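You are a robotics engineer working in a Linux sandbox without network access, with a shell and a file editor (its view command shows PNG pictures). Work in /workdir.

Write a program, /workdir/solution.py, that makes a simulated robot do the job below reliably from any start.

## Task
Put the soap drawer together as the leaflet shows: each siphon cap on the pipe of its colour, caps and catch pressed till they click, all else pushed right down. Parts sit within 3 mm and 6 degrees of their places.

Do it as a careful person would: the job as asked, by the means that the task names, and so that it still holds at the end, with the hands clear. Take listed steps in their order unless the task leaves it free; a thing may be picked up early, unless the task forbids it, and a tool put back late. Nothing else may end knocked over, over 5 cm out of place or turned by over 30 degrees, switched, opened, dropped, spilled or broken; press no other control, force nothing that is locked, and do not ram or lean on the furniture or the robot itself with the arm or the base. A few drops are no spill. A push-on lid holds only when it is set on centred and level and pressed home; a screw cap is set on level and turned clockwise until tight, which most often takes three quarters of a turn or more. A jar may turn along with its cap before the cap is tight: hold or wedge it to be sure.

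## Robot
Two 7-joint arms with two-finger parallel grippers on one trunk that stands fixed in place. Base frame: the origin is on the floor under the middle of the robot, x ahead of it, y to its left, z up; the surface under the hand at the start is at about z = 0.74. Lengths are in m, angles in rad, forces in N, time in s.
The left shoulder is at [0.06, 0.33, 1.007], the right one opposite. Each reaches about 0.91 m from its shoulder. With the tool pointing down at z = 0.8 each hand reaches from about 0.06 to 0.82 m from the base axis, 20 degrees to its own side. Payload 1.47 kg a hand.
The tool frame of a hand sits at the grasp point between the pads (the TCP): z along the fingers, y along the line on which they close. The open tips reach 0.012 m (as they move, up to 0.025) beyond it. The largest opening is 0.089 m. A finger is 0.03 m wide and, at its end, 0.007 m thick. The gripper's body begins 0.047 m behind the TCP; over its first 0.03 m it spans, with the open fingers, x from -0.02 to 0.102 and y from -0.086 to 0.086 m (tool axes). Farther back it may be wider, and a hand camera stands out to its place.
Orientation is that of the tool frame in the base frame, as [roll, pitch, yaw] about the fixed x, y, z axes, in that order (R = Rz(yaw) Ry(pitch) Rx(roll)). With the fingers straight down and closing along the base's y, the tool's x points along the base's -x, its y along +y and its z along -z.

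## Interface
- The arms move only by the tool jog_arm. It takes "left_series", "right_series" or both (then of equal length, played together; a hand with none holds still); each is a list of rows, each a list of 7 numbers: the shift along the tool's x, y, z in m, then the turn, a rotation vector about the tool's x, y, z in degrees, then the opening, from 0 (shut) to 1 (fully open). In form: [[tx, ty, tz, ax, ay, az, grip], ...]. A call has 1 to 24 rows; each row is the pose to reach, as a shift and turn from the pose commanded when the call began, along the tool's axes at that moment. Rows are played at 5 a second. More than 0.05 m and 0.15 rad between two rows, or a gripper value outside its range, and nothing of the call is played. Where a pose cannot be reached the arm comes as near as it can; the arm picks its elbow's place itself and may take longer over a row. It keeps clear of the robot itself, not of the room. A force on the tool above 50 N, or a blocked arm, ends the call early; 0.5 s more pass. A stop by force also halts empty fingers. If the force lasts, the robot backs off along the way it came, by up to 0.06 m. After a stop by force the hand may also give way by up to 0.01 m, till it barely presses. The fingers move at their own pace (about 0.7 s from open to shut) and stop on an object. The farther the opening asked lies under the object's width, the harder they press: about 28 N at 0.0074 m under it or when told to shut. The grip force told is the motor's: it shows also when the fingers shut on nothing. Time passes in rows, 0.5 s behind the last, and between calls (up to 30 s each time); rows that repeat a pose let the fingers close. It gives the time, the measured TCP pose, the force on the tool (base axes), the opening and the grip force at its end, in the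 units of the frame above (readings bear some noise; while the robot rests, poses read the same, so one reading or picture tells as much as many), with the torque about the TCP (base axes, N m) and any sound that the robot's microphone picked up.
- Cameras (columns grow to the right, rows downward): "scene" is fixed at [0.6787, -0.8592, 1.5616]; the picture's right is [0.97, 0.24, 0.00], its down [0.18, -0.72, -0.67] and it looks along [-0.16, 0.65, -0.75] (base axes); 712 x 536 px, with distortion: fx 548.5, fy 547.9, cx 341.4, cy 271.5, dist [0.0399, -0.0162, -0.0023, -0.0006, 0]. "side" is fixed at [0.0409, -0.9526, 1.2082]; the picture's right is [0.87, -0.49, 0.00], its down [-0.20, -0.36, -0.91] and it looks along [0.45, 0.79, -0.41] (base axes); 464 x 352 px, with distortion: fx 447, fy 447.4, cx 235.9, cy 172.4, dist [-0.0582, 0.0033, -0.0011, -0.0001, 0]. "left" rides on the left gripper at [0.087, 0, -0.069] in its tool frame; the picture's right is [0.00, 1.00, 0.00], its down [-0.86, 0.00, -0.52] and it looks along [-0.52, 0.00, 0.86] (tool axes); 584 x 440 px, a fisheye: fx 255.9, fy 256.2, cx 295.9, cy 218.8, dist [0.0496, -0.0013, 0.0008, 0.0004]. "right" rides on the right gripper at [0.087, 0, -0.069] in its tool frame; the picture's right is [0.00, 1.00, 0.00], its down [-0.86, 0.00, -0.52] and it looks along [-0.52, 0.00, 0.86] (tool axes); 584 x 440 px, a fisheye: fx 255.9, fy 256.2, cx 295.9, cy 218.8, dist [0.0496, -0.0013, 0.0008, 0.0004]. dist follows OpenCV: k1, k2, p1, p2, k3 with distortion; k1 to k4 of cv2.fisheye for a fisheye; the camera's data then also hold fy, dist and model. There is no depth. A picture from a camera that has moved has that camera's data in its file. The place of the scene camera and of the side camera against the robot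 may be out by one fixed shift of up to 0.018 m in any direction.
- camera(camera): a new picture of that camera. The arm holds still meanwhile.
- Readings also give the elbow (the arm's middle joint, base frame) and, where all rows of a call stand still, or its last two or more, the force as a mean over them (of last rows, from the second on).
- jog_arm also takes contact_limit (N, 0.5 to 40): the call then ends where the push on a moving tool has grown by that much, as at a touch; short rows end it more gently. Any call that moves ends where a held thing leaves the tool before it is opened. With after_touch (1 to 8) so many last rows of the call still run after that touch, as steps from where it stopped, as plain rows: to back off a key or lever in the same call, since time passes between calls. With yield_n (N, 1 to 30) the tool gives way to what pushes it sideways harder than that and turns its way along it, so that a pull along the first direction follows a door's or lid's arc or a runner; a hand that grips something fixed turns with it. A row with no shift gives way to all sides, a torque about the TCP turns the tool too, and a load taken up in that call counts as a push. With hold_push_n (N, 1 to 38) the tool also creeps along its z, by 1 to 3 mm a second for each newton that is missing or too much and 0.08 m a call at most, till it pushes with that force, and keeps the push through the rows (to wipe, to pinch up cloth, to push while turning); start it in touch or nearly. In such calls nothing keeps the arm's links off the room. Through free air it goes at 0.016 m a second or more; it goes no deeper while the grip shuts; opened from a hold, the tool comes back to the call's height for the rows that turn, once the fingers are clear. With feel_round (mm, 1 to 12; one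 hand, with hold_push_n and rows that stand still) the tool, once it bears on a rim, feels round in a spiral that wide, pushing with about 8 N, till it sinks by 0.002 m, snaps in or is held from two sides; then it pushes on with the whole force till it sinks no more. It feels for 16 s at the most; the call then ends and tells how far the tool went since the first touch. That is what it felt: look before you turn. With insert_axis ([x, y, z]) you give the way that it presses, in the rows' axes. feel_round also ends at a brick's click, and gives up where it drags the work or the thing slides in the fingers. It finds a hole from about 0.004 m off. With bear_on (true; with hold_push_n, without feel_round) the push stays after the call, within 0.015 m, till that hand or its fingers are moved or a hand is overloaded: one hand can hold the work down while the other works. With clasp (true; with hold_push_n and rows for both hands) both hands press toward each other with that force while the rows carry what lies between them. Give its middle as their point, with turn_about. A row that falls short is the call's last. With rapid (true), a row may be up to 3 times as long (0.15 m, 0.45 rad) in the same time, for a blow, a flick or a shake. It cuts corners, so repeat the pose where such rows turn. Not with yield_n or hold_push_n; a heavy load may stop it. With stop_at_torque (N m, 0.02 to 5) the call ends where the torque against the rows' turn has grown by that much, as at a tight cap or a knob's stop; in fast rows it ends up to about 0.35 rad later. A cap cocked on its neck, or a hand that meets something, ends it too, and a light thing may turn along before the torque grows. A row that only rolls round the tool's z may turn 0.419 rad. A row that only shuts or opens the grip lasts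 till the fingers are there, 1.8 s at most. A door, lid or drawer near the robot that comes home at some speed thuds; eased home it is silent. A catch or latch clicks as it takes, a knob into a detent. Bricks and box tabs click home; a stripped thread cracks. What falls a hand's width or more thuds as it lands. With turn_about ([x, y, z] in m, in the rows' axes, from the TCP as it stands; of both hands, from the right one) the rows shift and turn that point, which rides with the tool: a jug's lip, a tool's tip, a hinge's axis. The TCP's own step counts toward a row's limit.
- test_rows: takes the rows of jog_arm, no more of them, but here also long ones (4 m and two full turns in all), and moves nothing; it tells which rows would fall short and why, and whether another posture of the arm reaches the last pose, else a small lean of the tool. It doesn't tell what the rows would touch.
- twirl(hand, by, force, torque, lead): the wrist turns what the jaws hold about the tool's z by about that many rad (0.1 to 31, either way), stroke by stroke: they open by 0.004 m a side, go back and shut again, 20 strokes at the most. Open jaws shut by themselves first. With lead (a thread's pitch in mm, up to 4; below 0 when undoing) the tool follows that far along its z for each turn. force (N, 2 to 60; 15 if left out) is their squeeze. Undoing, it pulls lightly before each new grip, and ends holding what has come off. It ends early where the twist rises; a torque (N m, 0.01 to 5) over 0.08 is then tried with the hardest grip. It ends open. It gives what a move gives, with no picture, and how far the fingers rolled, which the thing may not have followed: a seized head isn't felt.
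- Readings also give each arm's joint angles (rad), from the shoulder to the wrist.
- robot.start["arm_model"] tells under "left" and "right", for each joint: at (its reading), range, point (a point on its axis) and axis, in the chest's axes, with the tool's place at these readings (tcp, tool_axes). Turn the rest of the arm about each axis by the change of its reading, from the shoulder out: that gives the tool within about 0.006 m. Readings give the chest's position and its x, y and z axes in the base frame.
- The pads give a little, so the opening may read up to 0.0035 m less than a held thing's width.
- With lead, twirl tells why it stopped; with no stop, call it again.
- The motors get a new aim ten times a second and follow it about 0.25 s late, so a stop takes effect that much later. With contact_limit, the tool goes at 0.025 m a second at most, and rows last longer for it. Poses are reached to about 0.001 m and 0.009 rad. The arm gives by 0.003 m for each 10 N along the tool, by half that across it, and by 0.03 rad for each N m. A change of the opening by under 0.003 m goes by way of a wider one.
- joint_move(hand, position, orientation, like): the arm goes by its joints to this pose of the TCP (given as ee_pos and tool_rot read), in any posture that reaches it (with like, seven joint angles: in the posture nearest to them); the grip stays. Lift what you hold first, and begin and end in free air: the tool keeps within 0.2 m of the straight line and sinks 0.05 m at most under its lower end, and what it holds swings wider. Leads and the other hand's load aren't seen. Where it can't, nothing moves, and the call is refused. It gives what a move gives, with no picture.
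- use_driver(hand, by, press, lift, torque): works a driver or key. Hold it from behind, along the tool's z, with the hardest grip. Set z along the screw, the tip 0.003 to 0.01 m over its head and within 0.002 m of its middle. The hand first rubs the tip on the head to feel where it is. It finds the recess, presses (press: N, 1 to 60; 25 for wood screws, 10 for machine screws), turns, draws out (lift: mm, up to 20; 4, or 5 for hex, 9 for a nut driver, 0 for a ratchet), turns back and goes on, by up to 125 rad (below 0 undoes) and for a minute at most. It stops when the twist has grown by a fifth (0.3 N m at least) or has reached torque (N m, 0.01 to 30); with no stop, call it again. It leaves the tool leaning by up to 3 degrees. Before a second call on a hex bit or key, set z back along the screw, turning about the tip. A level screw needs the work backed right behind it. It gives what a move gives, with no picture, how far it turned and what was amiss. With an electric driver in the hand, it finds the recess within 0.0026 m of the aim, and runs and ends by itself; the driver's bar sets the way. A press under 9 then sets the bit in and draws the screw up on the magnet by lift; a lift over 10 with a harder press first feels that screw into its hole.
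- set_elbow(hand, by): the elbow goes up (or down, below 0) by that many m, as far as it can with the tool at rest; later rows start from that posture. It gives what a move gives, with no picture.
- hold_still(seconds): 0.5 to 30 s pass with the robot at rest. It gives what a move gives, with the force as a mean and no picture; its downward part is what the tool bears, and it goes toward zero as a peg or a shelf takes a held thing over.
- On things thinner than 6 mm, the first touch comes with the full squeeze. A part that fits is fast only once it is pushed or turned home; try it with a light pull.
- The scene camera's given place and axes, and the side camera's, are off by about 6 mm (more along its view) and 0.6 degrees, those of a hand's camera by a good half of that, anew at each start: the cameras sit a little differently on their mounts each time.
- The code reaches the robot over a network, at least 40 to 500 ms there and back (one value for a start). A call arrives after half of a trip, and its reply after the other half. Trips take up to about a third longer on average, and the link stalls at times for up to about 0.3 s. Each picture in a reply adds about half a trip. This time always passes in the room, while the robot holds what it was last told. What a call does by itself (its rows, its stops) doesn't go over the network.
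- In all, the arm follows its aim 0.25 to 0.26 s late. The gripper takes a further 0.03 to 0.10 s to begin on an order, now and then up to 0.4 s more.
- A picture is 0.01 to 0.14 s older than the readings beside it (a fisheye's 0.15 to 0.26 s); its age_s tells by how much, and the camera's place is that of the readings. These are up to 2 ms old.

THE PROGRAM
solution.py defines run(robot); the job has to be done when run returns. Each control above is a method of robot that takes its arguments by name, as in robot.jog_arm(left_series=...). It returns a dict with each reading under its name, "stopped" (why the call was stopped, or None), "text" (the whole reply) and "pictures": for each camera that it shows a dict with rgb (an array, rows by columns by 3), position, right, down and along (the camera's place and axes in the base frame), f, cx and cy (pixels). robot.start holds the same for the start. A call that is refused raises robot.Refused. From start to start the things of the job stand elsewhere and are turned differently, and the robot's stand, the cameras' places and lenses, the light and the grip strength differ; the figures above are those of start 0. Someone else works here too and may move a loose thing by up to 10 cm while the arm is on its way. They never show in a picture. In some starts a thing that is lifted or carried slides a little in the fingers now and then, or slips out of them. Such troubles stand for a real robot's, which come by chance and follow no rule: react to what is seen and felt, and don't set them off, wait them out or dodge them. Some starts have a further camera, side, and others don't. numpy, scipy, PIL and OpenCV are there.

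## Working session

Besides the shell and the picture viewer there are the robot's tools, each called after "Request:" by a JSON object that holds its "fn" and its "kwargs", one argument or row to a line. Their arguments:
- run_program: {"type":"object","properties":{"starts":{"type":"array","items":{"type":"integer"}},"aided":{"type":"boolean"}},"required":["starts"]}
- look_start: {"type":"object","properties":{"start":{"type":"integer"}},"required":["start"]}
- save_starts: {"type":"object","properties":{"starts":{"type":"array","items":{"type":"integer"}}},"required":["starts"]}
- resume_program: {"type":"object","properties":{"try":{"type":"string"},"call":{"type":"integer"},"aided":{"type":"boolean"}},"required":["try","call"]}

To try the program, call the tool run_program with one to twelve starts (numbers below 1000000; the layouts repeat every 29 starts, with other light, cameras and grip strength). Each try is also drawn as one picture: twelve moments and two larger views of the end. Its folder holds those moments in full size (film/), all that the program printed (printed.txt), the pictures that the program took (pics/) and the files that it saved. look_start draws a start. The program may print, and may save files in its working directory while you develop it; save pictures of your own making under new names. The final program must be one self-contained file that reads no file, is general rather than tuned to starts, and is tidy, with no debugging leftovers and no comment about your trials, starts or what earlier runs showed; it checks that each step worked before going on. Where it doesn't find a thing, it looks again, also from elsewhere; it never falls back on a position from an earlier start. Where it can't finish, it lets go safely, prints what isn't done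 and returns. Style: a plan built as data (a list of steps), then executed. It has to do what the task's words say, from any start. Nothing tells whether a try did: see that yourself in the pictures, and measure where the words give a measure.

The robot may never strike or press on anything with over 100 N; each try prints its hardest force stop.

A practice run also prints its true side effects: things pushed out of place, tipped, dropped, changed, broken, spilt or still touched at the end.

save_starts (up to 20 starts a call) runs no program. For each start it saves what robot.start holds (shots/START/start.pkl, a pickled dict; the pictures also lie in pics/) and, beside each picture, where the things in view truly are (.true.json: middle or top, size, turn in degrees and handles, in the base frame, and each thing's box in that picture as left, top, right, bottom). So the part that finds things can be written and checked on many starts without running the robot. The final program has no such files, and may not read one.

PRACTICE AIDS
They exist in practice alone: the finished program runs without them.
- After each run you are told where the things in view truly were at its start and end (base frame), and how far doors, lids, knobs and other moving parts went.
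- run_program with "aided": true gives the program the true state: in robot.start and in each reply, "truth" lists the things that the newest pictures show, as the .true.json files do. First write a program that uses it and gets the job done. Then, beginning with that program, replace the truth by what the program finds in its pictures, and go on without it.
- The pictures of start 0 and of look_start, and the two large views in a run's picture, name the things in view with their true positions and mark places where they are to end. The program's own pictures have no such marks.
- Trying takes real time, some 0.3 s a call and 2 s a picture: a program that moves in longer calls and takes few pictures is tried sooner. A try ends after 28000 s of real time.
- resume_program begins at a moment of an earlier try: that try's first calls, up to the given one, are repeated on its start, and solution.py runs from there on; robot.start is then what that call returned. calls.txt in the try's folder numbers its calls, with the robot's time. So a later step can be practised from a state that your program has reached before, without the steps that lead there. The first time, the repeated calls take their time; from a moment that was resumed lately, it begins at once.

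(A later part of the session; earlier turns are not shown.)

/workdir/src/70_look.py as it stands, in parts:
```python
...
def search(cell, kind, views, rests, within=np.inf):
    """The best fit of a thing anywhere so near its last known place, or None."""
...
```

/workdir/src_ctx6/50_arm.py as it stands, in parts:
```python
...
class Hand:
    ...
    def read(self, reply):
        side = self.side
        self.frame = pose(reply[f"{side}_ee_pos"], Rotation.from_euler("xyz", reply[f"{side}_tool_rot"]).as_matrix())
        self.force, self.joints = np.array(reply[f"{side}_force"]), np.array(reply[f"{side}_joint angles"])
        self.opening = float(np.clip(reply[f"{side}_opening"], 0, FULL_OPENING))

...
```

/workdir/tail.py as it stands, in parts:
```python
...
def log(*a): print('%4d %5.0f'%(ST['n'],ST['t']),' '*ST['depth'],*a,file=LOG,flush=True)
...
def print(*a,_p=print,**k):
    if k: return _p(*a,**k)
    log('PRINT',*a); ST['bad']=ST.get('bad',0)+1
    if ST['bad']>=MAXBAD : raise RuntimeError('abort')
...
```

```bash
cd /workdir && cat src/70_look* src/80_grasp*
```

```text
# ---------------------------------------------------------------- looking

SEEN, CLEARLY_SEEN = 0.22, 0.36
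SURVEY_SPOTS = ((0.52, 0.06), (0.72, 0.1), (0.72, 0.4), (0.5, 0.38))
SEARCH_ROUNDS = (0, 0.14, 0.3, 0.14, np.inf, 0.14, 0.14)


def picture(cell, hand):
    reply = cell.robot.camera(camera=hand.side)
    return View(reply["pictures"][hand.side], hand.lens, Boxes.joined([hand.boxes(), cell.other(hand).body()]))


def looking(hand, point, distance, heading, lean):
    """The tool frame from which the camera sees the point, a little above the fingers."""
    rotation = turn(heading * Z) @ turn(lean * Y) @ DOWN
    return pose(point - rotation @ carry(hand.camera, [0, -0.12 * distance, distance]), rotation)


def viewpoints(cell, hand, kind, frame, distance, earlier):
    """Free tool frames to look at a thing from: first those near at hand that show much of it, and anew."""
    middle, other = carry(frame, kind.shape.middle), cell.other(hand)
    tools = [looking(hand, middle, distance, heading, lean) for heading in np.arange(16) * np.pi / 8
             for lean in (0.5, 0.25, 0.0, -0.25, -0.5, -0.75)]
    busy = Boxes.joined([whole_arm(other).at(pose(-drop * Z)) for drop in (0, 0.06) if other.load])
    things = cell.things()
    screens = Boxes.joined([cell.screens(kind)] + [other.body()] * bool(other.load))
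    choices = []
    for tool, joints, fine in zip(tools, *hand.chain.solve(tools)):
        boxes = outfit(hand).at(tool)
        if not fine or hand.chain.slack(tool) < 0 or boxes.lowest() < SAFE_HEIGHT or room(boxes, things) < 0.02:
            continue
        if Boxes.joined([boxes, hand.chain.links(joints)]).clearance(busy, 0.05) < 0.03:
            continue
        eye = (tool @ hand.camera)[:3, 3]
        index, outline = kind.shape.edges_from(carry(inverse(frame), eye))
        points = carry(frame, kind.shape.points[index[outline]])
        shown = ~Boxes.joined([screens, boxes]).hide(eye, points)
        if shown.mean() > 0.15:
            spread = np.linalg.eigvalsh(np.cov(unit(points[shown] - eye).T))[1:].prod() ** 0.25
            news = min([np.linalg.norm(np.cross(unit(eye - middle), unit(view.frame[:3, 3] - middle)))
                        for view in earlier] + [0.8])
            choices.append((np.log(shown.mean() * spread * (news + 0.05)) - 0.07 * effort(hand, tool, joints), tool))
    return [tool for _, tool in sorted(choices, key=lambda choice: -choice[0])]


def look_at(cell, hands, kind, frame, distance, earlier):
    """A picture of a thing by the first of the hands that gets to a viewpoint, or None."""
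    for hand in hands:
        for tool in [tool for extra in (0, 0.05, 0.12) for tool in
                     viewpoints(cell, hand, kind, frame, distance + extra, earlier)[:2]][:2]:
            with contextlib.suppress(NoWay):
                travel(cell, hand, tool, aside=not cell.other(hand).load)
                return picture(cell, hand)
    return None


def nearest_hands(cell, point):
    return sorted(cell.hands, key=lambda hand: np.linalg.norm(hand.chain.shoulder - point) + bool(hand.load))


def survey(cell):
    """Pictures of the whole table, straight down from high above."""
    views, rotation = [], turn(np.pi * Z) @ turn(0.54 * Y) @ DOWN
    for hand in (hand for hand in cell.hands if not hand.load):
        park(cell, cell.other(hand))
        hand.asked = IDLE_OPENING
        for x, y in SURVEY_SPOTS:
            eye = hand.outward * y + [x, 0, TABLE + 0.41]
            travel(cell, hand, pose(eye - rotation @ hand.camera[:3, 3], rotation))
            views.append(picture(cell, hand))
    return views


def search(cell, kind, views, rests, within=np.inf):
    """The best fit of a thing anywhere so near its last known place, or None."""
    near = carry(cell.at.get(kind, np.eye(4)), kind.shape.middle)
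    others = {other: frame for other, frame in cell.at.items() if other is not kind}
    walls = [other.shape.boxes.at(frame).grown(0.005) for other, frame in others.items()
             if other in (SHELL, PANEL) and kind.shape.colour == "white"]
    floors = cell.ground.floors(others, near, within)
    return identify(kind, rests, views, floors, Boxes.joined([cell.screens(kind), *walls]), kind.shape.colour != "white")


def calibrate(cell):
    """Learns how the two cameras really sit, from pictures of the shell from several sides."""
    views = []
    for hand in cell.hands[::-1]:
        own = []
        for _ in range(4):
            own += filter(None, [look_at(cell, [hand], SHELL, cell.at[SHELL], 0.22, own)])
        views += own
    fit = settled(SHELL, cell.at[SHELL], cell.screens(SHELL))
    former = [(hand.lens.twist, hand.lens.weight) for hand in cell.hands]
    adjust([fit], views, WIDE, calibrate=True)
    if fit.score < CLEARLY_SEEN:
        for hand, (twist_before, weight) in zip(cell.hands, former):
            hand.lens.twist, hand.lens.weight = twist_before, weight
        raise Trouble("the shell was not seen clearly")
    cell.note(SHELL, fit.frame)


def take_stock(cell):
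    """Finds the table, the shell and then every other thing."""
    cell.at.clear()
    views = survey(cell)
    cell.ground = Ground(views)
    shell = search(cell, SHELL, views[:4], rests_of(SHELL)[:1])
    if shell is None:
        raise Trouble("the shell was not found")
    cell.note(SHELL, shell.frame)
    calibrate(cell)
    for kind in (RACK, PANEL, BLUE_CAP, YELLOW_CAP, SIEVE, CUP, COVER, CATCH, ORANGE, GREEN, DIVIDER):
        for rests in (rests_of(kind)[:3 if kind in (CATCH, DIVIDER) else 1], rests_of(kind)):
            fit = search(cell, kind, views, rests)
            if fit and fit.score > SEEN:
                cell.note(kind, fit.frame)
                break


def refit(cell, kind, views, frame):
    """The best fit of a resting thing that starts from the frame."""
    return best_fit(lambda start: settled(kind, start, cell.screens(kind)), [frame], views)


def locate(cell, kind):
    """Looks closely at a thing, and farther and farther round if it is not there; gives the views of it."""
    views = []
    for within in SEARCH_ROUNDS:
        fit = None
        if kind in cell.at:
            hands = nearest_hands(cell, cell.at[kind][:3, 3])
            distance = 0.3 if within > 0.2 else 0.22 if kind is SHELL else 0.17
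            views += filter(None, [look_at(cell, hands, kind, cell.at[kind], distance, views[-2:])])
            fit = right_way_round(kind, refit(cell, kind, views[-2:], cell.at[kind]), views[-2:])
            if fit.score > SEEN:
                cell.note(kind, fit.frame)
            if fit.score > CLEARLY_SEEN and (len(views) > 1 or set_firmly(kind.shape, fit.frame, fit.blockers) is not None):
                return views[-2:]
        if within == np.inf or kind not in cell.at:
            views, within = survey(cell), np.inf
        rival = within and search(cell, kind, views, rests_of(kind)[:1 if kind is SHELL else None], within)
        if rival and rival.score > max(SEEN, fit.score + 0.06 if fit and fit.score > SEEN else 0):
            cell.note(kind, rival.frame)
        elif 0 < within < np.inf and fit.score > SEEN and len(views) > 1:
            return views[-2:]
    raise Trouble(f"the {kind.name} was not found")


def regauge(cell, hand, views):
    """The best fit of a held thing: as it was taken or, where that is clearly better, slid between the pads."""
    kind, screens = hand.load.kind, cell.screens(hand.load.kind)
    contact = hand.frame @ pose(Z * (tip_reach(hand.load.grasp.width) - 0.007))

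    def pinched(shift, swing, frame):
        play = leeway(frame, hand.frame[:3, :3], (shift, 0.0007, shift), (0.015, swing, 0.015))
        return Fit(kind.shape, frame, play, screens)

    fit = best_fit(functools.partial(pinched, 0.001, 0.008), [hand.held()], views)
    slides = [(0, 0, 0)] + [(x, z, swing) for x in (-0.008, 0, 0.008) for z in (0, 0.008)
                            for swing in (-0.4, -0.2, 0, 0.2, 0.4) if fit.score < CLEARLY_SEEN + 0.15]
    starts = [contact @ twist([x, 0, z, 0, swing, 0]) @ inverse(contact) @ hand.held() for x, z, swing in slides]
    slid = best_fit(functools.partial(pinched, 0.005, 0.1), starts, views, [FAR])
    return slid if slid.score > fit.score + 0.05 else fit


def measured(cell, kind, views, turned=False):
    """A thing's frame as the pictures show it, held or at rest; None if it is not about where it was taken to be."""
    hand = cell.holder(kind)
    fit = regauge(cell, hand, views) if hand else refit(cell, kind, views, cell.at[kind])
    fit = right_way_round(kind, fit, views) if turned else fit
    return fit.frame if fit.score > SEEN else None


def remeasure(cell, kind, views, turned=False):
    """Sets a thing's frame right by the pictures; false if they do not show it there."""
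    frame = measured(cell, kind, views, turned)
    if frame is not None:
        cell.note(kind, frame)
    return frame is not None

# ---------------------------------------------------------------- choosing grasps

BACK_OFF = 0.045
TILTS = np.radians([0, 12, -12, 24, -24, 36, -36, 48, -48])
PICK_SPARES, RELEASE_SPARES = (0.016, 0.009, 0.005), (0.014, 0.007, 0.004)


@dataclass
class Stand:
    """A hand at a thing: its grasp, the thing's frame, how wide the fingers may open there, and the cost."""
    hand: Hand
    grasp: Grasp
    thing: np.ndarray
    opening: float
    cost: float = 0.0

    @property
    def tool(self):
        return self.thing @ self.grasp.frame


@functools.lru_cache(None)
def grasps_of(kind, pressing=False):
    """Every grasp that a thing's pinches allow, or every way to press on it."""
    grasps = []
    for rank, pinch in enumerate(pinch for pinch in kind.pinches if (pinch.width == 0) == pressing):
        width, across = pinch.width / 1000, np.eye(3)[pinch.axis]
        ways = [side * axis for axis in np.delete(np.eye(3), pinch.axis, 0) for side in (1, -1)]
        for (k, point), (j, depth), way, tilt in itertools.product(
                enumerate(pinch.points), enumerate(pinch.depths), ways, TILTS):
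            aside = np.cross(across, way)
            along = way * np.cos(tilt) + aside * np.sin(tilt)
            tip = (point + way * (depth - 15 * abs(np.sin(tilt))) + aside * 10 * np.sin(2 * tilt)) / 1000
            grasps += [Grasp(pose(tip - along * tip_reach(width), np.c_[np.cross(closing, along), closing, along]),
                             width, 0.25 * rank ** 2 + 0.02 * k + 0.12 * j) for closing in (across, -across)]
    return grasps


@functools.lru_cache(None)
def skewed_grasps_of(kind):
    """Grasps that come at a thing's faces askew; they do for sliding it, as it turns to fit the fingers."""
    return [Grasp(about @ standing(0, 0, 0, skew) @ inverse(about) @ grasp.frame, grasp.width, grasp.cost + abs(skew))
            for grasp in grasps_of(kind) if grasp.frame[2, 2] < -0.5 and abs(grasp.frame[2, 1]) < 0.1
            for about in [pose(carry(grasp.frame, 0.015 * Z))] for skew in (-0.7, -0.45, -0.2, 0.2, 0.45, 0.7)]


def drawing_back(tool, opening):
    """The room that a hand takes on its way to a frame or from it."""
    return Boxes.joined([hand_boxes(round(opening, 3)).at(backed(tool, share * BACK_OFF))
                         for share in np.linspace(0, 1, 4)])


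def lifting(tool, opening):
    return Boxes.joined([hand_boxes(round(opening, 3)).at(shifted(tool, rise * Z)) for rise in (0, 0.02, 0.04)])


@functools.lru_cache(None)
def goes_round(kind, grasp, opening):
    """Whether the hand gets into a grasp without meeting the thing itself."""
    return drawing_back(grasp.frame, opening).clearance(kind.shape.boxes, 0.0) > -0.0008


def crampedness(boxes, obstacles):
    """What it costs that a hand has little room beside it; below it, little is enough."""
    wide = room(boxes, obstacles, 0.004)
    if wide < 0.0008:
        return np.inf
    return wide < 0.004 and 0.6 * ramp(max(wide, room(boxes.at(pose(0.003 * Z)), obstacles, 0.004)), 0.004, 0)


def stands(cell, hand, kind, frame, grasps, spares):
    """For each grasp that it can, the best way for a hand to take or leave a thing in a frame."""
    frames, obstacles, found = np.array(kind.alike(frame)), cell.things(kind), []
    tools = frames @ np.reshape([grasp.frame for grasp in grasps], (-1, 1, 4, 4))
    tilt = np.arccos(np.clip(-tools[..., 2, 2], -1, 1))
    slack = np.minimum(hand.chain.slack(tools), hand.chain.slack(pose(0.05 * Z) @ tools))
    likely = (tilt < 1.0) & (slack > 0)
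    joints, fine = hand.chain.solve(tools[likely])
    costs = 2 * tilt ** 2 + 0.2 * ramp(slack, 0.03, 0)
    costs[likely] += np.where(fine, 0.2 * ramp(np.abs(joints[:, 6]), 2.0, 2.85), np.inf)
    costs[~likely] = np.inf
    for grasp, row, bounds in zip(grasps, tools, costs):
        best = Stand(hand, grasp, frame, 0.0, np.inf)
        for k, (rank, spare) in itertools.product(np.argsort(bounds), enumerate(spares)):
            cost, opening = bounds[k] + grasp.cost + 0.06 * rank ** 2, min(FULL_OPENING, grasp.width + spare)
            if cost < best.cost and goes_round(kind, grasp, opening):
                cost += crampedness(Boxes.joined([drawing_back(row[k], opening), lifting(row[k], grasp.width)]), obstacles)
                if cost < best.cost:
                    best = Stand(hand, grasp, frames[k], opening, cost)
        found += [best] * bool(best.cost < np.inf)
    return sorted(found, key=lambda stand: stand.cost)


def all_stands(cell, kind, frame, grasps, spares):
    return sorted((stand for hand in cell.hands for stand in stands(cell, hand, kind, frame, grasps, spares)),
                  key=lambda stand: stand.cost)


def picks_of(cell, kind, frame):
    return all_stands(cell, kind, frame, grasps_of(kind), PICK_SPARES)


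def best_carry(cell, kind, picks, frame):
    """The best of the picks from which the same hand can leave the thing in the frame, with that stand."""
    pairs = []
    for hand in cell.hands:
        own = {pick.grasp: pick for pick in picks if pick.hand is hand}
        pairs += [(own[place.grasp], place) for place in stands(cell, hand, kind, frame, list(own), RELEASE_SPARES)]
    return min(pairs, key=lambda pair: pair[0].cost + pair[1].cost, default=None)


def free_frames(cell, kind, rests):
    """Frames in which a thing could rest on free table, first where both hands reach best."""
    radius = np.linalg.norm(kind.shape.corners - kind.shape.middle, axis=1).max()
    spots, obstacles = cell.ground.grid[::6, ::6].reshape(-1, 3), cell.things(kind)
    spots = sorted(spots[cell.ground.margin(spots) > radius + 0.02],
                   key=lambda spot: max(np.linalg.norm(hand.chain.shoulder - spot) for hand in cell.hands))
    for spot, rest, heading in itertools.product(spots, rests, np.arange(0, 2 * np.pi / min(kind.fold, 2), np.pi / 4)):
        frame = standing(*spot[:2], 0, heading) @ rest
        if spot[0] > 0.36 and kind.shape.boxes.at(frame).clearance(obstacles) > 0.028:
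            yield frame


def best_stopover(cell, kind, picks, rests, goal=None):
    """A pick and a place on the table for a thing; if a goal is given, one from which it can be carried there."""
    pairs = (best_carry(cell, kind, picks, frame) for frame in itertools.islice(free_frames(cell, kind, rests), 60))
    for pick, place in itertools.islice(filter(None, pairs), 8):
        if goal is None or best_carry(cell, kind, picks_of(cell, kind, place.thing), goal):
            return pick, place
    return None


def meeting(giver, taker):
    """A frame above the table in which both hands can have their grasps on a thing, or None."""
    one, other = giver.grasp.frame, taker.grasp.frame
    if not -0.6 < one[:3, 2] @ other[:3, 2] < 0.75 or drawing_back(one, giver.grasp.width + 0.012).clearance(
            drawing_back(other, taker.grasp.width + PICK_SPARES[0]), 0.008) < 0.007:
        return None
    across, up, outward = unit(other[:3, 2] - one[:3, 2]), -unit(other[:3, 2] + one[:3, 2]), giver.hand.outward
    level = np.c_[np.cross(outward, Z), outward, Z] @ np.c_[np.cross(across, up), across, up].T
    frames = np.array([pose((ahead, 0, TABLE + 0.2), turn(heading * Z) @ level) @ pose(-(one + other)[:3, 3] / 2)
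                       for heading in (0, 0.35, -0.35, 0.7, -0.7) for ahead in (0.5, 0.44, 0.56)])
    postures = [stand.hand.chain.solve(frames @ stand.grasp.frame) for stand in (giver, taker)]
    for frame, giving, gives, taking, takes in zip(frames, *postures[0], *postures[1]):
        if gives and takes and giver.hand.chain.links(giving).clearance(taker.hand.chain.links(taking)) > 0.02:
            return frame
    return None


def best_handover(cell, kind, picks, goal):
    """The stands of a hand that can pick a thing and of the other, which can take it from there to the goal."""
    places = [Stand(place.hand, Grasp(same @ place.grasp.frame, place.grasp.width), goal, 0.0, place.cost)
              for place in all_stands(cell, kind, goal, grasps_of(kind), RELEASE_SPARES)[:150]
              for same in kind.alike(np.eye(4))[::max(1, kind.fold // 4)]]
    pairs = [(pick, place) for pick in picks[:150] for place in places if pick.hand is not place.hand]
    for pick, place in sorted(pairs, key=lambda pair: pair[0].cost + pair[1].cost):
        frame = meeting(pick, place)
        if frame is not None:
            return pick, Stand(place.hand, place.grasp, frame, min(FULL_OPENING, place.grasp.width + PICK_SPARES[0]))
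    return None


def ease(cell, step, shell):
    """How easily the hand that is to bring a part reaches its place, were the shell in that frame."""
    spot = pose(carry(shell, step.place[:3, 3] * [1, 1, 0]) + 0.11 * Z, DOWN)
    near = nearest_hands(cell, cell.at.get(step.kind, shell)[:3, 3])
    return min(hand.chain.slack(spot) for hand in near[:2 if step.kind is DIVIDER else 1])


def first_slide(cell, kind, picks, frames):
    """The first of the frames to which one of the picks can slide a thing over free table, with that pick."""
    start, boxes = cell.at[kind], kind.shape.boxes
    obstacles = cell.things(kind, *(cell.contents() if kind is SHELL else ()))
    tight = min(0.008, boxes.at(start).clearance(obstacles) - 0.001)
    for frame in frames:
        path = np.array(glide(start, frame, 0.015))
        if cell.ground.margin(carry(frame, boxes.middle)).min() < 0.02 or any(
                boxes.at(passed).clearance(obstacles) < tight for passed in path):
            continue
        for pick in picks[:40]:
            tools, chain = path @ inverse(start) @ pick.tool, pick.hand.chain
            if chain.slack(tools).min() > 0 and all(room(drawing_back(tool, pick.opening), obstacles) > 0.002
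                                                    for tool in tools) and chain.solve(tools)[1].all():
                return pick, tools[-1]
    return None


def shifts_of(frame):
    return [shifted(frame, (x, y, 0)) for x in np.arange(-0.24, 0.07, 0.015) for y in np.arange(-0.18, 0.19, 0.015)]


def shell_slide(cell, steps):
    """A slide of the shell to where the steps left are easier and the last part has room; or None."""
    shell, last = cell.at[SHELL], steps[-1]
    whole = Boxes.joined([SHELL.shape.boxes, last.kind.shape.boxes.at(last.place)])
    obstacles = cell.things(SHELL, *cell.contents(), last.kind)

    def worth(frame):
        eases = np.minimum([ease(cell, step, frame) for step in steps], 0.03)
        cramped = ramp(whole.at(frame).clearance(obstacles), 0.008, 0.002)
        return (eases[0] + eases.min() + eases.mean()) / 3 - 0.05 * gap(frame, shell)[0] - 0.05 * cramped

    needed = worth(shell) + 0.012
    frames = sorted((frame for frame in shifts_of(shell) if worth(frame) > needed), key=worth, reverse=True)
    return frames and first_slide(cell, SHELL, picks_of(cell, SHELL, shell), frames)


def nearer_slide(cell, kind, picks):
    """A slide that brings a far thing within easy reach, or nearer to it; or None."""
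    start = cell.at[kind]

    def worth(frame):
        spot = pose(carry(frame, kind.shape.middle) + 0.02 * Z, DOWN)
        return min(0.02, max(hand.chain.slack(spot) for hand in cell.hands)) - 0.1 * gap(frame, start)[0]

    needed = worth(start) + 0.02
    frames = sorted((frame for frame in shifts_of(start) if worth(frame) > needed), key=worth, reverse=True)
    return frames and first_slide(cell, kind, picks or all_stands(
        cell, kind, start, skewed_grasps_of(kind), (0.016, 0.028, 0.04)), frames)
```

```bash
cd /workdir && cat src/90_act* src/95_plan* && cat tail.py
```

```text
# ---------------------------------------------------------------- handling things

HOVER = 0.064
TOUCH, DRAG, PUSHES = 5.0, 14.0, (10.0, 15.0, 21.0, 28.0)


def draw_back(hand, distance=BACK_OFF):
    hand.follow(glide(hand.frame, backed(hand.frame, distance), 0.006))


def lift(hand, height):
    hand.follow(glide(hand.frame, shifted(hand.frame, height * Z), 0.009))


def seize(cell, kind, stand, views, squarely=True):
    """Comes up to a thing, makes sure by one more look that it is still there, and shuts the fingers on it."""
    hand, giver, before = stand.hand, cell.holder(kind), cell.where(kind)
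    hand.asked = stand.opening
    travel(cell, hand, backed(stand.tool, BACK_OFF), aside=not giver)
    view = picture(cell, hand)
    alone = measured(cell, kind, [view])
    if alone is None:
        raise Trouble(f"the {kind.name} is no longer where it was seen")
    if np.linalg.norm(carry(alone - before, kind.shape.middle)) > 0.006 or not remeasure(cell, kind, [view] + views):
        cell.note(kind, alone)
    thing = cell.where(kind) @ inverse(before) @ stand.thing
    if kind.fold > 2:
        thing[:3, :3] = turn(swing_between(stand.thing[:3, 2], thing[:3, 2])) @ stand.thing[:3, :3]
    tool = thing @ stand.grasp.frame
    if gap(tool, stand.tool)[0] > 0.005 or gap(tool, stand.tool)[1] > 0.12:
        raise Trouble(f"the {kind.name} has moved")
    hand.trim(backed(tool, 0.03), 0.0007)
    if hand.feel(tool, TOUCH) or gap(hand.frame, tool)[0] < 0.003:
        hand.trim(tool, 0.0007)
        hand.set_opening(0)
        width = stand.grasp.width if squarely else hand.opening
        if max(SHUT, width - 0.005) < hand.opening < width + 0.003:
            hand.load = Load(kind, Grasp(inverse(thing) @ hand.frame, width))
            return
        hand.set_opening(stand.opening)
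    draw_back(hand)
    raise Trouble(f"the fingers did not get hold of the {kind.name}")


def take(cell, kind, pick, views):
    seize(cell, kind, pick, views)
    lift(pick.hand, 0.04)


def let_go(cell, hand, opening):
    cell.release(hand)
    hand.set_opening(opening)
    draw_back(hand)


def put_down(cell, place):
    hand = place.hand
    travel(cell, hand, shifted(place.tool, 0.04 * Z))
    hand.feel(shifted(place.tool, -0.006 * Z), TOUCH / 2, 0.002)
    let_go(cell, hand, max(place.opening, hand.opening + 0.004))


def watch(cell, hand, earlier=()):
    """Pictures of a held thing, by its own hand's camera and by the other's."""
    own = picture(cell, hand)
    other = look_at(cell, [cell.other(hand)], hand.load.kind, hand.held(), 0.2, [own, *earlier])
    return [own] + [other] * bool(other)


def hand_over(cell, giver, taker):
    """Passes a thing on in the air, once the pictures show that it is held as was thought."""
    kind, grasp = giver.load.kind, giver.load.grasp
    travel(cell, giver, taker.thing @ grasp.frame)
    views = watch(cell, giver)
    views += watch(cell, giver, views[1:])[1:]
    if not remeasure(cell, kind, views, turned=True):
        giver.load.doubtful = True
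        raise Trouble(f"the {kind.name} was not seen in the hand")
    if gap(grasp.frame, giver.load.grasp.frame)[1] > 0.15 or gap(grasp.frame, giver.load.grasp.frame)[0] > 0.02:
        return
    seize(cell, kind, Stand(taker.hand, taker.grasp, giver.held(), taker.opening), views[1:])
    let_go(cell, giver, grasp.width + 0.012)
    park(cell, giver)


def slide(cell, kind, pick, tool):
    """Slides a thing over the table by as much as the tool's frame lies from the pick."""
    seize(cell, kind, pick, [], squarely=False)
    pick.hand.feel(shifted(pick.hand.frame, (tool - pick.tool)[:3, 3]), DRAG, 0.005)
    let_go(cell, pick.hand, pick.opening)
    locate(cell, kind)


def follow_shell(cell, views):
    """Brings the shell's frame up to date from pictures of the work on it."""
    if not remeasure(cell, SHELL, views):
        locate(cell, SHELL)
        raise Trouble("the shell had to be found again")


def push_home(hand, step, height):
    """Pushes harder and harder until the part clicks, or is down by the given measure of its height."""
    for force in PUSHES if step.clicks else PUSHES[:2]:
        hand.push(force)
        if hand.clicked if step.clicks else height() < 0.001:
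            break
    hand.push(1.0, 5)


def insert(cell, step, place):
    """Lines a held part up over its place, feels it in and pushes it home; true if it clicked."""
    hand, seat = place.hand, inverse(cell.at[SHELL]) @ place.thing

    def aim(height):
        return cell.at[SHELL] @ pose(height * Z) @ seat @ hand.load.grasp.frame

    def height():
        return hand.held()[2, 3] - TABLE - seat[2, 3]

    travel(cell, hand, aim(HOVER - seat[2, 3]))
    views, hand.clicked = [], False
    for attempt in range(3):
        views = watch(cell, hand, views[1:])
        follow_shell(cell, views)
        if not remeasure(cell, step.kind, views, turned=True) and attempt < 2:
            continue
        if gap(aim(0), place.tool)[0] > 0.012 or gap(aim(0), place.tool)[1] > 0.1:
            return False
        hand.trim(aim(height()), 0.001)
        if hand.feel(aim(step.entry + 0.003), TOUCH):
            hand.trim(aim(step.entry + 0.003), 0.0003, step.lever)
            hand.feel(aim(-0.002), TOUCH, 0.002)
        if abs(height() - step.entry) < 0.005:
            hand.push(PUSHES[0], 2, feel_round=3)
        if height() < step.entry - 0.005:
            push_home(hand, step, height)
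            reached = cell.at[SHELL] @ pose(max(0.0, height()) * Z) @ seat
            let_go(cell, hand, place.opening)
            cell.note(step.kind, reached)
            return hand.clicked
        lift(hand, max(0.006, HOVER - seat[2, 3] - height()))
    hand.load.doubtful = True
    raise Trouble(f"the {step.kind.name} would not go in")


def press(cell, step):
    """Presses a part home with the shut fingers; true if it clicked."""
    stand = next(iter(all_stands(cell, step.kind, cell.at[step.kind], grasps_of(step.kind, True), (0,))), None)
    if stand is None:
        raise Trouble(f"no hand gets at the {step.kind.name} to press it")
    hand, home = stand.hand, stand.tool[2, 3] - misplacement(cell, step)[1]
    hand.asked, hand.clicked = 0.0, False
    travel(cell, hand, shifted(stand.tool, 0.03 * Z))
    hand.trim(shifted(stand.tool, 0.006 * Z), 0.0007)
    if not hand.feel(shifted(stand.tool, Z * (home - 0.005 - stand.tool[2, 3])), TOUCH, 0.002):
        push_home(hand, step, lambda: hand.frame[2, 3] - home)
    lift(hand, 0.04)
    return hand.clicked


def misplacement(cell, step):
    """How far a part is beside its place, how far above it, and by how much it is turned."""
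    goal, frame = cell.at[SHELL] @ step.place, cell.at[step.kind]
    off = carry(frame, step.kind.shape.middle) - carry(goal, step.kind.shape.middle)
    angle = min(gap(same, goal)[1] for same in step.kind.alike(frame))
    return np.linalg.norm(off[:2]), off[2], np.arccos(min(1, frame[2, 2])) if step.kind.fold > 2 else angle


def inspect(cell, step):
    """Looks at a part in the shell from two sides; gives the views if they show it there."""
    views, frame = [], cell.at[step.kind]
    for _ in range(2):
        views += filter(None, [look_at(cell, nearest_hands(cell, frame[:3, 3]), step.kind, frame, 0.17, views)])
    follow_shell(cell, views)
    return remeasure(cell, step.kind, views) and views

# ---------------------------------------------------------------- the plan

@dataclass
class Step:
    """A part, its place in the shell's frame, how far above that it first meets its guides, and whether it clicks."""
    kind: Kind
    place: np.ndarray
    entry: float
    clicks: bool = False

    @property
    def lever(self):
        return np.linalg.norm(self.kind.shape.corners[:, :2], axis=1).max().clip(0.03, 0.06)


def at(x, y, z, degrees=0):
    return standing(x / 1000, y / 1000, z / 1000, np.radians(degrees))


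PLAN = [
    Step(BLUE_CAP, at(41, -28, 12), entry=0.022, clicks=True),
    Step(YELLOW_CAP, at(41, 60, 12), entry=0.022, clicks=True),
    Step(DIVIDER, at(5, 0, 4), entry=0.048),
    Step(ORANGE, at(40.75, 0, 4, 90), entry=0.048),
    Step(GREEN, at(-35.75, 45.3, 4, 90), entry=0.048),
    Step(SIEVE, at(-35.75, 73.2, 4), entry=0.048),
    Step(CUP, at(-36, -40, 4.5), entry=0.0065),
    Step(COVER, at(40.75, -51, 40), entry=0.012),
    Step(CATCH, at(41, 113.6, 24), entry=0.016, clicks=True),
    Step(PANEL, at(0, -112, 0.5), entry=0.0515),
]


def steady_rests(kind):
    """The ways of resting in which a thing can be left on the table."""
    return rests_of(kind, 1.5)[0 if kind.stands else 1:]


def best_way(cell, step, picks):
    """The plainest way on for a part: its name, the pick that it begins with, and the stand that it leads to."""
    kind, goal = step.kind, cell.at[SHELL] @ step.place
    direct = best_carry(cell, kind, picks, goal)
    ways = (("carry", lambda: direct and (kind.stands or direct[1].cost < 1.0) and direct),
            ("put down", lambda: kind.stands and best_stopover(cell, kind, picks, rests_of(kind)[:1], goal)),
            ("hand over", lambda: best_handover(cell, kind, picks, goal)),
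            ("carry", lambda: direct),
            ("put down", lambda: best_stopover(cell, kind, picks, steady_rests(kind))))
    return next(((name, *pair) for name, way in ways if (pair := way())), (None, None, None))


def holding(hand):
    return [Stand(hand, hand.load.grasp, hand.held(), hand.opening)]


def fetch(cell, steps, views):
    """Picks a part up; where it or its place is hard to reach, it or the shell is slid nearer first."""
    step, kind = steps[0], steps[0].kind
    picks = picks_of(cell, kind, cell.at[kind])
    pair = best_carry(cell, kind, picks, cell.at[SHELL] @ step.place)
    if not pair or pair[1].cost > 0.6:
        if move := (ease(cell, step, cell.at[SHELL]) < 0 or step is steps[-1]) and shell_slide(cell, steps):
            return slide(cell, SHELL, *move)
        if move := (not picks or picks[0].cost > 1.2 and not kind.stands) and nearer_slide(cell, kind, picks):
            return slide(cell, kind, *move)
    pick = best_way(cell, step, picks)[1]
    if pick is None:
        raise Trouble(f"no hand can get hold of the {kind.name}")
    take(cell, kind, pick, views)


def set_aside(cell, hand):
    """Sets a held thing down on free table: steadily if that can be, else as it hangs from the fingers."""
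    kind, tool = hand.load.kind, pose(rotation=DOWN)
    hanging = pose(Z * (TABLE + 0.002 - outfit(hand).at(tool).lowest())) @ tool @ inverse(hand.load.grasp.frame)
    pair = best_stopover(cell, kind, holding(hand), steady_rests(kind)) or best_stopover(cell, kind, holding(hand), [hanging])
    if pair is None:
        raise Trouble(f"there is no room to set the {kind.name} down")
    put_down(cell, pair[1])


def deliver(cell, step, hand):
    """Takes a held part on toward its place; true if it clicked in."""
    way, _, stand = (None,) * 3 if hand.load.doubtful else best_way(cell, step, holding(hand))
    if way == "carry":
        return insert(cell, step, stand)
    if way == "hand over":
        hand_over(cell, hand, stand)
    elif way == "put down":
        put_down(cell, stand)
    else:
        set_aside(cell, hand)
    return False


def regroup(cell):
    """After a trouble: takes empty hands up out of the work, and makes sure of the shell."""
    for hand in cell.hands:
        if not hand.load and hand.boxes().lowest() < SAFE_HEIGHT:
            lift(hand, SAFE_HEIGHT + 0.005 - hand.boxes().lowest())
    locate(cell, SHELL)


def is_over_place(cell, step):
    if step.kind not in cell.at:
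        return False
    aside, above, angle = misplacement(cell, step)
    return aside < 0.004 and above < step.entry - 0.003 and angle < 0.15


def carry_out(cell, steps):
    """Works at the first of the steps until the pictures show it done; false if that does not come about."""
    step, clicked, presses, troubled = steps[0], False, 0, False
    for _ in range(24):
        try:
            if troubled:
                regroup(cell)
                troubled = False
            if hand := cell.holder(step.kind):
                clicked, presses = deliver(cell, step, hand), 0
                continue
            views = is_over_place(cell, step) and inspect(cell, step) or locate(cell, step.kind)
            placed = clicked or is_over_place(cell, step)
            down = placed and misplacement(cell, step)[1] < 0.0018
            if clicked or down and (presses or not step.clicks):
                cell.fitted.append(step.kind)
                return True
            if placed and presses < 2:
                presses += 1
                clicked = press(cell, step)
            else:
                fetch(cell, steps, views)
        except Trouble as trouble:
            print(f"{step.kind.name}: {trouble}")
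            troubled = True
    return False


def stand_clear(cell):
    """Puts down whatever is still held, and takes both hands away."""
    for hand in cell.hands:
        with contextlib.suppress(Trouble):
            if hand.load:
                set_aside(cell, hand)
        with contextlib.suppress(Trouble):
            park(cell, hand)


def run(robot):
    cell, left = Cell(robot), list(PLAN)
    for _ in range(3):
        try:
            take_stock(cell)
        except Trouble as trouble:
            print(trouble)
            continue
        while left and carry_out(cell, left):
            left.pop(0)
        break
    stand_clear(cell)
    print("Not done: " + ", ".join(step.kind.name for step in left) if left else "The drawer is put together.")


# ================= dev harness =================
import pickle, time, traceback, sys
LOG=open('log.txt','w'); np.set_printoptions(precision=2,suppress=True,linewidth=200)
NAMES={'soap drawer shell':SHELL,'grey draining rack':RACK,'blue siphon cap':BLUE_CAP,'yellow siphon cap':YELLOW_CAP,'long grey divider':DIVIDER,'short orange divider':ORANGE,'green liquid gate':GREEN,'black powder sieve':SIEVE,'purple gel cup':CUP,'teal softener cover':COVER,'red release catch':CATCH,'white front panel':PANEL}
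ST=dict(t=0,n=0,depth=0,cell=None,pic=0,truth={})
def log(*a): print('%4d %5.0f'%(ST['n'],ST['t']),' '*ST['depth'],*a,file=LOG,flush=True)
def brief(x):
    if isinstance(x,Kind): return x.name
    if isinstance(x,Hand): return x.side
    if isinstance(x,Step): return x.kind.name
    if isinstance(x,Stand): return '[%s w%.0f o%.0f t%.0f c%.2f]'%(x.hand.side[0],x.grasp.width*1000,x.opening*1000,np.degrees(np.arccos(min(1,-x.tool[2,2]))),x.cost)
    if isinstance(x,(bool,np.bool_,str,type(None))): return str(x)
    if isinstance(x,float): return '%.4g'%x
    return ''
def fr(F): return '%s r%s'%(np.round(F[:3,3]*1000,1),np.round(np.degrees(turn_of(F[:3,:3])),1))
def traced(name,after=None):
    f=globals()[name]
    def g(*a,**k):
        log(name,*filter(None,map(brief,a))); ST['depth']+=1
        try: r=f(*a,**k)
        except Trouble as e: log('TROUBLE',e); raise
        finally: ST['depth']-=1
        if after: after(r,*a)
        return r
    globals()[name]=g
def state(c):
    return dict(n=ST['n'],at={k.name:F for k,F in c.at.items()},fitted=[k.name for k in c.fitted],hands={h.side:dict(frame=h.frame,opening=h.opening,joints=h.joints,lens=(h.lens.twist,h.lens.weight,h.lens.cast),camera=h.camera,load=h.load and (h.load.kind.name,h.load.grasp.frame,h.load.grasp.width)) for h in c.hands},ground=c.ground and (c.ground.inland.astype(np.float32),vars(c.ground.back_row)))
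INJECT=0
def drop(r,k):
    """dev only: lets a carried part fall now and then, to practise the recovery"""
    c=ST['cell']; rng=ST.setdefault('rng',np.random.default_rng(int(abs(r.start['left_ee_pos'][0]+r.start['right_ee_pos'][1])*1e4)))
    for h in c.hands:
        key=h.side+'_series'
        if h.load and not c.other(h).load and key in k and len(k)==1 and len(k[key])>4 and h.load.kind not in ST.setdefault('dropped',[]) and h.load.kind is not SHELL and rng.random()<INJECT:
            ST['dropped'].append(h.load.kind); rows=k[key][:rng.integers(2,len(k[key])+1)]; last=rows[-1][:6]
            if len(rows)>1: r.jog_arm(**{key:rows}); last=[0.]*6
            r.jog_arm(**{key:[last+[min(1,(h.opening+0.012)/FULL_OPENING)]]*2}); rep=r.jog_arm(**{key:[[0.]*7]*2}); ST['n']+=2
            log('INJECTED DROP',h.load.kind.name,'tool',np.round(np.array(rep[h.side+'_ee_pos'])*1000)); ST['bad']=ST.get('bad',0)-1
            return rep
class Spy:
    def __init__(s,r): s.r=r; s.start=r.start; s.Refused=r.Refused
    def __getattr__(s,name):
        def call(**k):
            rep=drop(s.r,k) if INJECT and name=='jog_arm' else None
            rep=rep or getattr(s.r,name)(**k); ST['n']+=1; ST['t']=rep.get('time',ST['t'])
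            for t in rep.get('truth') or []:
                if t['name'] in NAMES: ST['truth'][NAMES[t['name']]]=t
            odd={q:v for q,v in rep.items() if q not in s.start and q not in ('truth','every row is in reach') and 'mean' not in q and 'joints allow' not in q and q!='taken' and 'stopped in' not in q}
            if (rep['stopped'] and 'as much as was asked' not in rep['stopped'] or odd) and name!='test_rows': log('~',name,str(rep['stopped'])[:120],str(odd)[:120])
            if name=='test_rows' and odd: log('~ short',str(odd)[:140])
            if name=='camera':
                ST['pic']+=1; pickle.dump((rep['pictures'][k['camera']],k['camera'],state(ST['cell']),rep.get('truth')),open('p%03d.pkl'%ST['pic'],'wb'))
            return rep
        return call
_picture=picture
def picture(cell,hand):
    v=_picture(cell,hand); v.tag='%s%d'%(hand.side[0],ST['pic']); return v
_refit=refit
def refit(cell,kind,views,frame):
    f=_refit(cell,kind,views,frame); k=0; frames=[frame]; t=ST['truth'].get(kind)
    log('refit',kind.name,','.join(v.tag for v in views),'%.2f'%f.score,'alt%d'%k*bool(k),'d',np.round((f.frame-frames[k])[:3,3]*1000,1),'%.1fdeg'%np.degrees(gap(f.frame,frames[k])[1]),*(['err',np.round(1000*(carry(f.frame,kind.shape.middle)-t['centre']))] if t else [])); return f
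_adjust=adjust
def adjust(fits,*a,**k):
    r=_adjust(fits,*a,**k); ST.setdefault('scores',[]).append(round(float(fits[0].score),2)); return r
_gauge=regauge
def regauge(cell,hand,views,*a):
    ST['scores']=[]; r=_gauge(cell,hand,views,*a); t=ST['truth'].get(hand.load.kind)
    log('gauge',','.join(v.tag for v in views),'%.2f'%r.score,ST['scores'][:6],max(ST['scores']),fr(inverse(hand.frame)@r.frame@hand.load.grasp.frame),*(['err',np.round(1000*(carry(r.frame,r.shape.middle)-t['centre']))] if t else [])); return r
_search=search
def search(cell,kind,*a):
    ST['searching']=1; f=_search(cell,kind,*a); ST['searching']=0; t=ST['truth'].get(kind)
    if f is None or f.score<0.3 or kind is DIVIDER or len(a)>2 or (t and np.linalg.norm(carry(f.frame,kind.shape.middle)-t['centre'])>0.005): log('search',kind.name,f and ('%.2f'%f.score,fr(f.frame)),t and t['centre'])
    return f
_feel=Hand.feel
def feel(h,target,limit,*a):
    r=_feel(h,target,limit,*a); log('feel',limit,r,'left',np.round((h.frame-target)[:3,3]*1000,1),'F',h.force,*(['z%.1f'%((h.held()[2,3]-TABLE)*1000)] if h.load else [])); return r
Hand.feel=feel
_open=Hand.set_opening
def set_opening(h,o): _open(h,o); log('opening %.1f -> %.1f'%(o*1000,h.opening*1000),'F',h.force)
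Hand.set_opening=set_opening
for n in ('take_stock','locate','seize','put_down','hand_over','slide','press','unwind','survey','stand_clear','regroup','set_aside'): traced(n)
traced('insert',lambda r,*a: log('clicked',r))
traced('inspect',lambda r,c,s: log('=> seen',bool(r),'off',fr(inverse(c.at[SHELL]@s.place)@c.at[s.kind]),np.array(misplacement(c,s))*[1000,1000,57.3]))
traced('carry_out',lambda r,c,s: log('==== DONE' if r else '==== FAILED',s[0].kind.name))
_Cell=Cell
def Cell(r): ST['cell']=_Cell(r); return ST['cell']
_run=run
def print(*a,_p=print,**k):
    if k: return _p(*a,**k)
    log('PRINT',*a); ST['bad']=ST.get('bad',0)+1
    if ST['bad']>=MAXBAD : raise RuntimeError('abort')
MAXBAD=8
_push=Hand.push
_rwr=right_way_round
def right_way_round(kind,fit,views):
    r=_rwr(kind,fit,views)
    if r is not fit and not ST.get('searching'): log('FLIP',kind.name,'%.2f -> %.2f'%(fit.score,r.score))
    return r
def push(h,f,*a,**k):
    _push(h,f,*a,**k); log('push',f,k or '','F',h.force,'tool',np.round(h.frame[:3,3]*1000,1),*(['z%.1f'%((h.held()[2,3]-TABLE)*1000)] if h.load else []))
Hand.push=push
def run(robot):
    pickle.dump(dict(robot.start),open('start.pkl','wb'))
    try: _run(Spy(robot))
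    except RuntimeError: log('ABORT')
    except Exception: log(traceback.format_exc()); sys.stdout.write(traceback.format_exc()[-300:])
    pickle.dump(state(ST['cell']),open('end.pkl','wb')); log('cpu',time.process_time())
```

```bash
cd /workdir; cat t5.py; cat q3.py; cat par.sh; cat L; ls runs | tail -40 | tr '\n' ' '
```

```text
# replay take_stock's searches on all dumped runs
exec(open('/workdir/rp.py').read())
def stock(run):
    L=[load(run,n) for n in range(1,18)]; c=L[16][0]; V=[v for _,v in L[:8]]; T={}
    for cc,_ in L[:16]: T.update(cc.truth)
    for (cc,v) in L[:8]: v.lens=c.hands[v.tag[0]=='r'].lens
    c.all=dict(c.at); c.at={SHELL:c.at[SHELL]}; return c,V,T
if __name__=='__main__':
  for run in sys.argv[1:]:
    c,V,T=stock(run); out=[]; t0=time.time()
    for kind in (RACK, PANEL, BLUE_CAP, YELLOW_CAP, SIEVE, CUP, COVER, CATCH, ORANGE, GREEN, DIVIDER):
        t1=time.time(); fit=search(c,kind,V,rests_of(kind)[:None if kind in (CATCH, DIVIDER) else 1])
        if fit is None: out.append(kind.name+' NONE'); continue
        c.note(kind,fit.frame); e=np.linalg.norm(carry(fit.frame,kind.shape.middle)-T[kind]['centre'])*1000 if kind in T else -1
        if e>5 or fit.score<0.3 or kind.shape.colour=='white': out.append('%s %.2f e%.0f'%(kind.name.split()[-1],fit.score,e))
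    print(run,'%.0fs(%.0f)'%(time.time()-t0,time.time()-t1),' | '.join(out),'tilt %.0f/%s'%(np.degrees(np.arccos(fit.frame[2,2])),T[DIVIDER].get('tilt')),flush=True)
exec(open('t5.py').read().split("if __name__")[0])
for run in sys.argv[1:]:
  c,V,T=stock(run); c.at=c.all; c.at.pop(DIVIDER,None); print(run,T[DIVIDER])
  R=[]
  _rw=right_way_round
  def right_way_round(k,f,v):
    r=_rw(k,f,v); R.append(r); return r
  t=time.time(); f=search(c,DIVIDER,V,leanings_of(DIVIDER)); print(len(R),time.time()-t); right_way_round=_rw
  last=None
  for r in sorted(R,key=lambda r:-r.score)[:30]:
    m=carry(r.frame,DIVIDER.shape.middle); e=np.linalg.norm(m-T[DIVIDER]['centre'])
    if last is None or np.linalg.norm(m-last)>0.004: print('  %.2f'%r.score,np.round(m,3),np.round(r.frame[2,:3],2),'e%.0f'%(e*1000))
    last=m
#!/bin/bash
# par.sh script args... : two processes
s=$1; shift; a=(); b=(); i=0; for x in "$@"; do if ((i%2)); then b+=($x); else a+=($x); fi; ((i++)); done
export OMP_NUM_THREADS=1 OPENBLAS_NUM_THREADS=1
python $s "${a[@]}" > /tmp/pa.txt 2>&1 & python $s "${b[@]}" > /tmp/pb.txt 2>&1; wait; cat /tmp/pa.txt /tmp/pb.txt | cut -c1-220
#!/bin/sh
grep -v -E "PRINT" /workdir/runs/$1/log.txt | tail -n +${2:-1} | head -${3:-60} | cut -c1-170
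008_start61 008_start63 008_start65 008_start69 008_start70 008_start71 008_start76 008_start79 008_start80 008_start83 009_start103 009_start109 009_start87 009_start95 010_start109 011_start103 011_start109 011_start87 011_start95 012_start118 012_start119 012_start123 012_start127 012_start128 012_start134 012_start137 012_start141 013_start137 014_start147 014_start148 014_start150 014_start152 014_start156 014_start157 014_start160 014_start162 014_start163 014_start166 014_start170 014_start173 
```

```bash
cd /workdir && python3 - <<'E'
import glob,re,collections
D=collections.defaultdict(list)
for f in sorted(glob.glob('runs/01[24]_*/log.txt')):
    L=open(f).read().split('\n')
    for i,l in enumerate(L):
        m=re.match(r'\s*\d+\s+\d+(\s+)locate (.*)',l)
        if m:
            ind=len(m.group(1)); sc=[]
            for k in L[i+1:]:
                mm=re.match(r'\s*\d+\s+\d+(\s+)(\S+)',k)
                if not mm or len(mm.group(1))<=ind: break
                r=re.search(r'refit .* ([lr]\d+(,[lr]\d+)?) (\d\.\d\d)',k)
                if r: sc.append(float(r.group(3)))
            if sc: D[m.group(2)].append((sc[-1],len(sc),f[5:-8]))
for k,v in D.items():
    v.sort(); print(k,len(v),[(a,b,c[9:]) for a,b,c in v[:5]], 'median',v[len(v)//2][0])
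E
```

```text
blue cap 19 [(0.39, 1, '134'), (0.43, 1, '118'), (0.43, 1, '150'), (0.43, 1, '157'), (0.44, 1, '163')] median 0.52
yellow cap 22 [(0.34, 2, '162'), (0.35, 2, '162'), (0.35, 3, '162'), (0.4, 3, '152'), (0.45, 1, '152')] median 0.57
long grey divider 48 [(0.23, 2, '163'), (0.23, 2, '163'), (0.24, 2, '163'), (0.25, 2, '163'), (0.25, 2, '163')] median 0.59
shell 49 [(0.42, 2, '148'), (0.52, 1, '148'), (0.53, 1, '166'), (0.55, 1, '123'), (0.55, 1, '163')] median 0.63
orange divider 24 [(0.5, 2, '141'), (0.5, 2, '157'), (0.53, 2, '152'), (0.56, 2, '147'), (0.56, 2, '156')] median 0.63
green gate 20 [(0.47, 2, '152'), (0.56, 2, '166'), (0.57, 2, '127'), (0.58, 2, '141'), (0.61, 2, '137')] median 0.68
black sieve 20 [(0.38, 1, '162'), (0.39, 1, '156'), (0.4, 1, '166'), (0.42, 1, '148'), (0.44, 1, '173')] median 0.49
purple cup 26 [(0.42, 1, '160'), (0.43, 1, '150'), (0.45, 1, '148'), (0.45, 1, '162'), (0.47, 1, '157')] median 0.59
teal cover 14 [(0.41, 1, '157'), (0.42, 1, '162'), (0.55, 1, '134'), (0.57, 1, '160'), (0.59, 1, '152')] median 0.66
red catch 30 [(0.42, 2, '137'), (0.43, 3, '166'), (0.45, 2, '152'), (0.47, 2, '152'), (0.47, 2, '166')] median 0.54
white front panel 23 [(0.34, 1, '162'), (0.35, 2, '134'), (0.37, 2, '162'), (0.38, 1, '156'), (0.4, 2, '134')] median 0.49
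```

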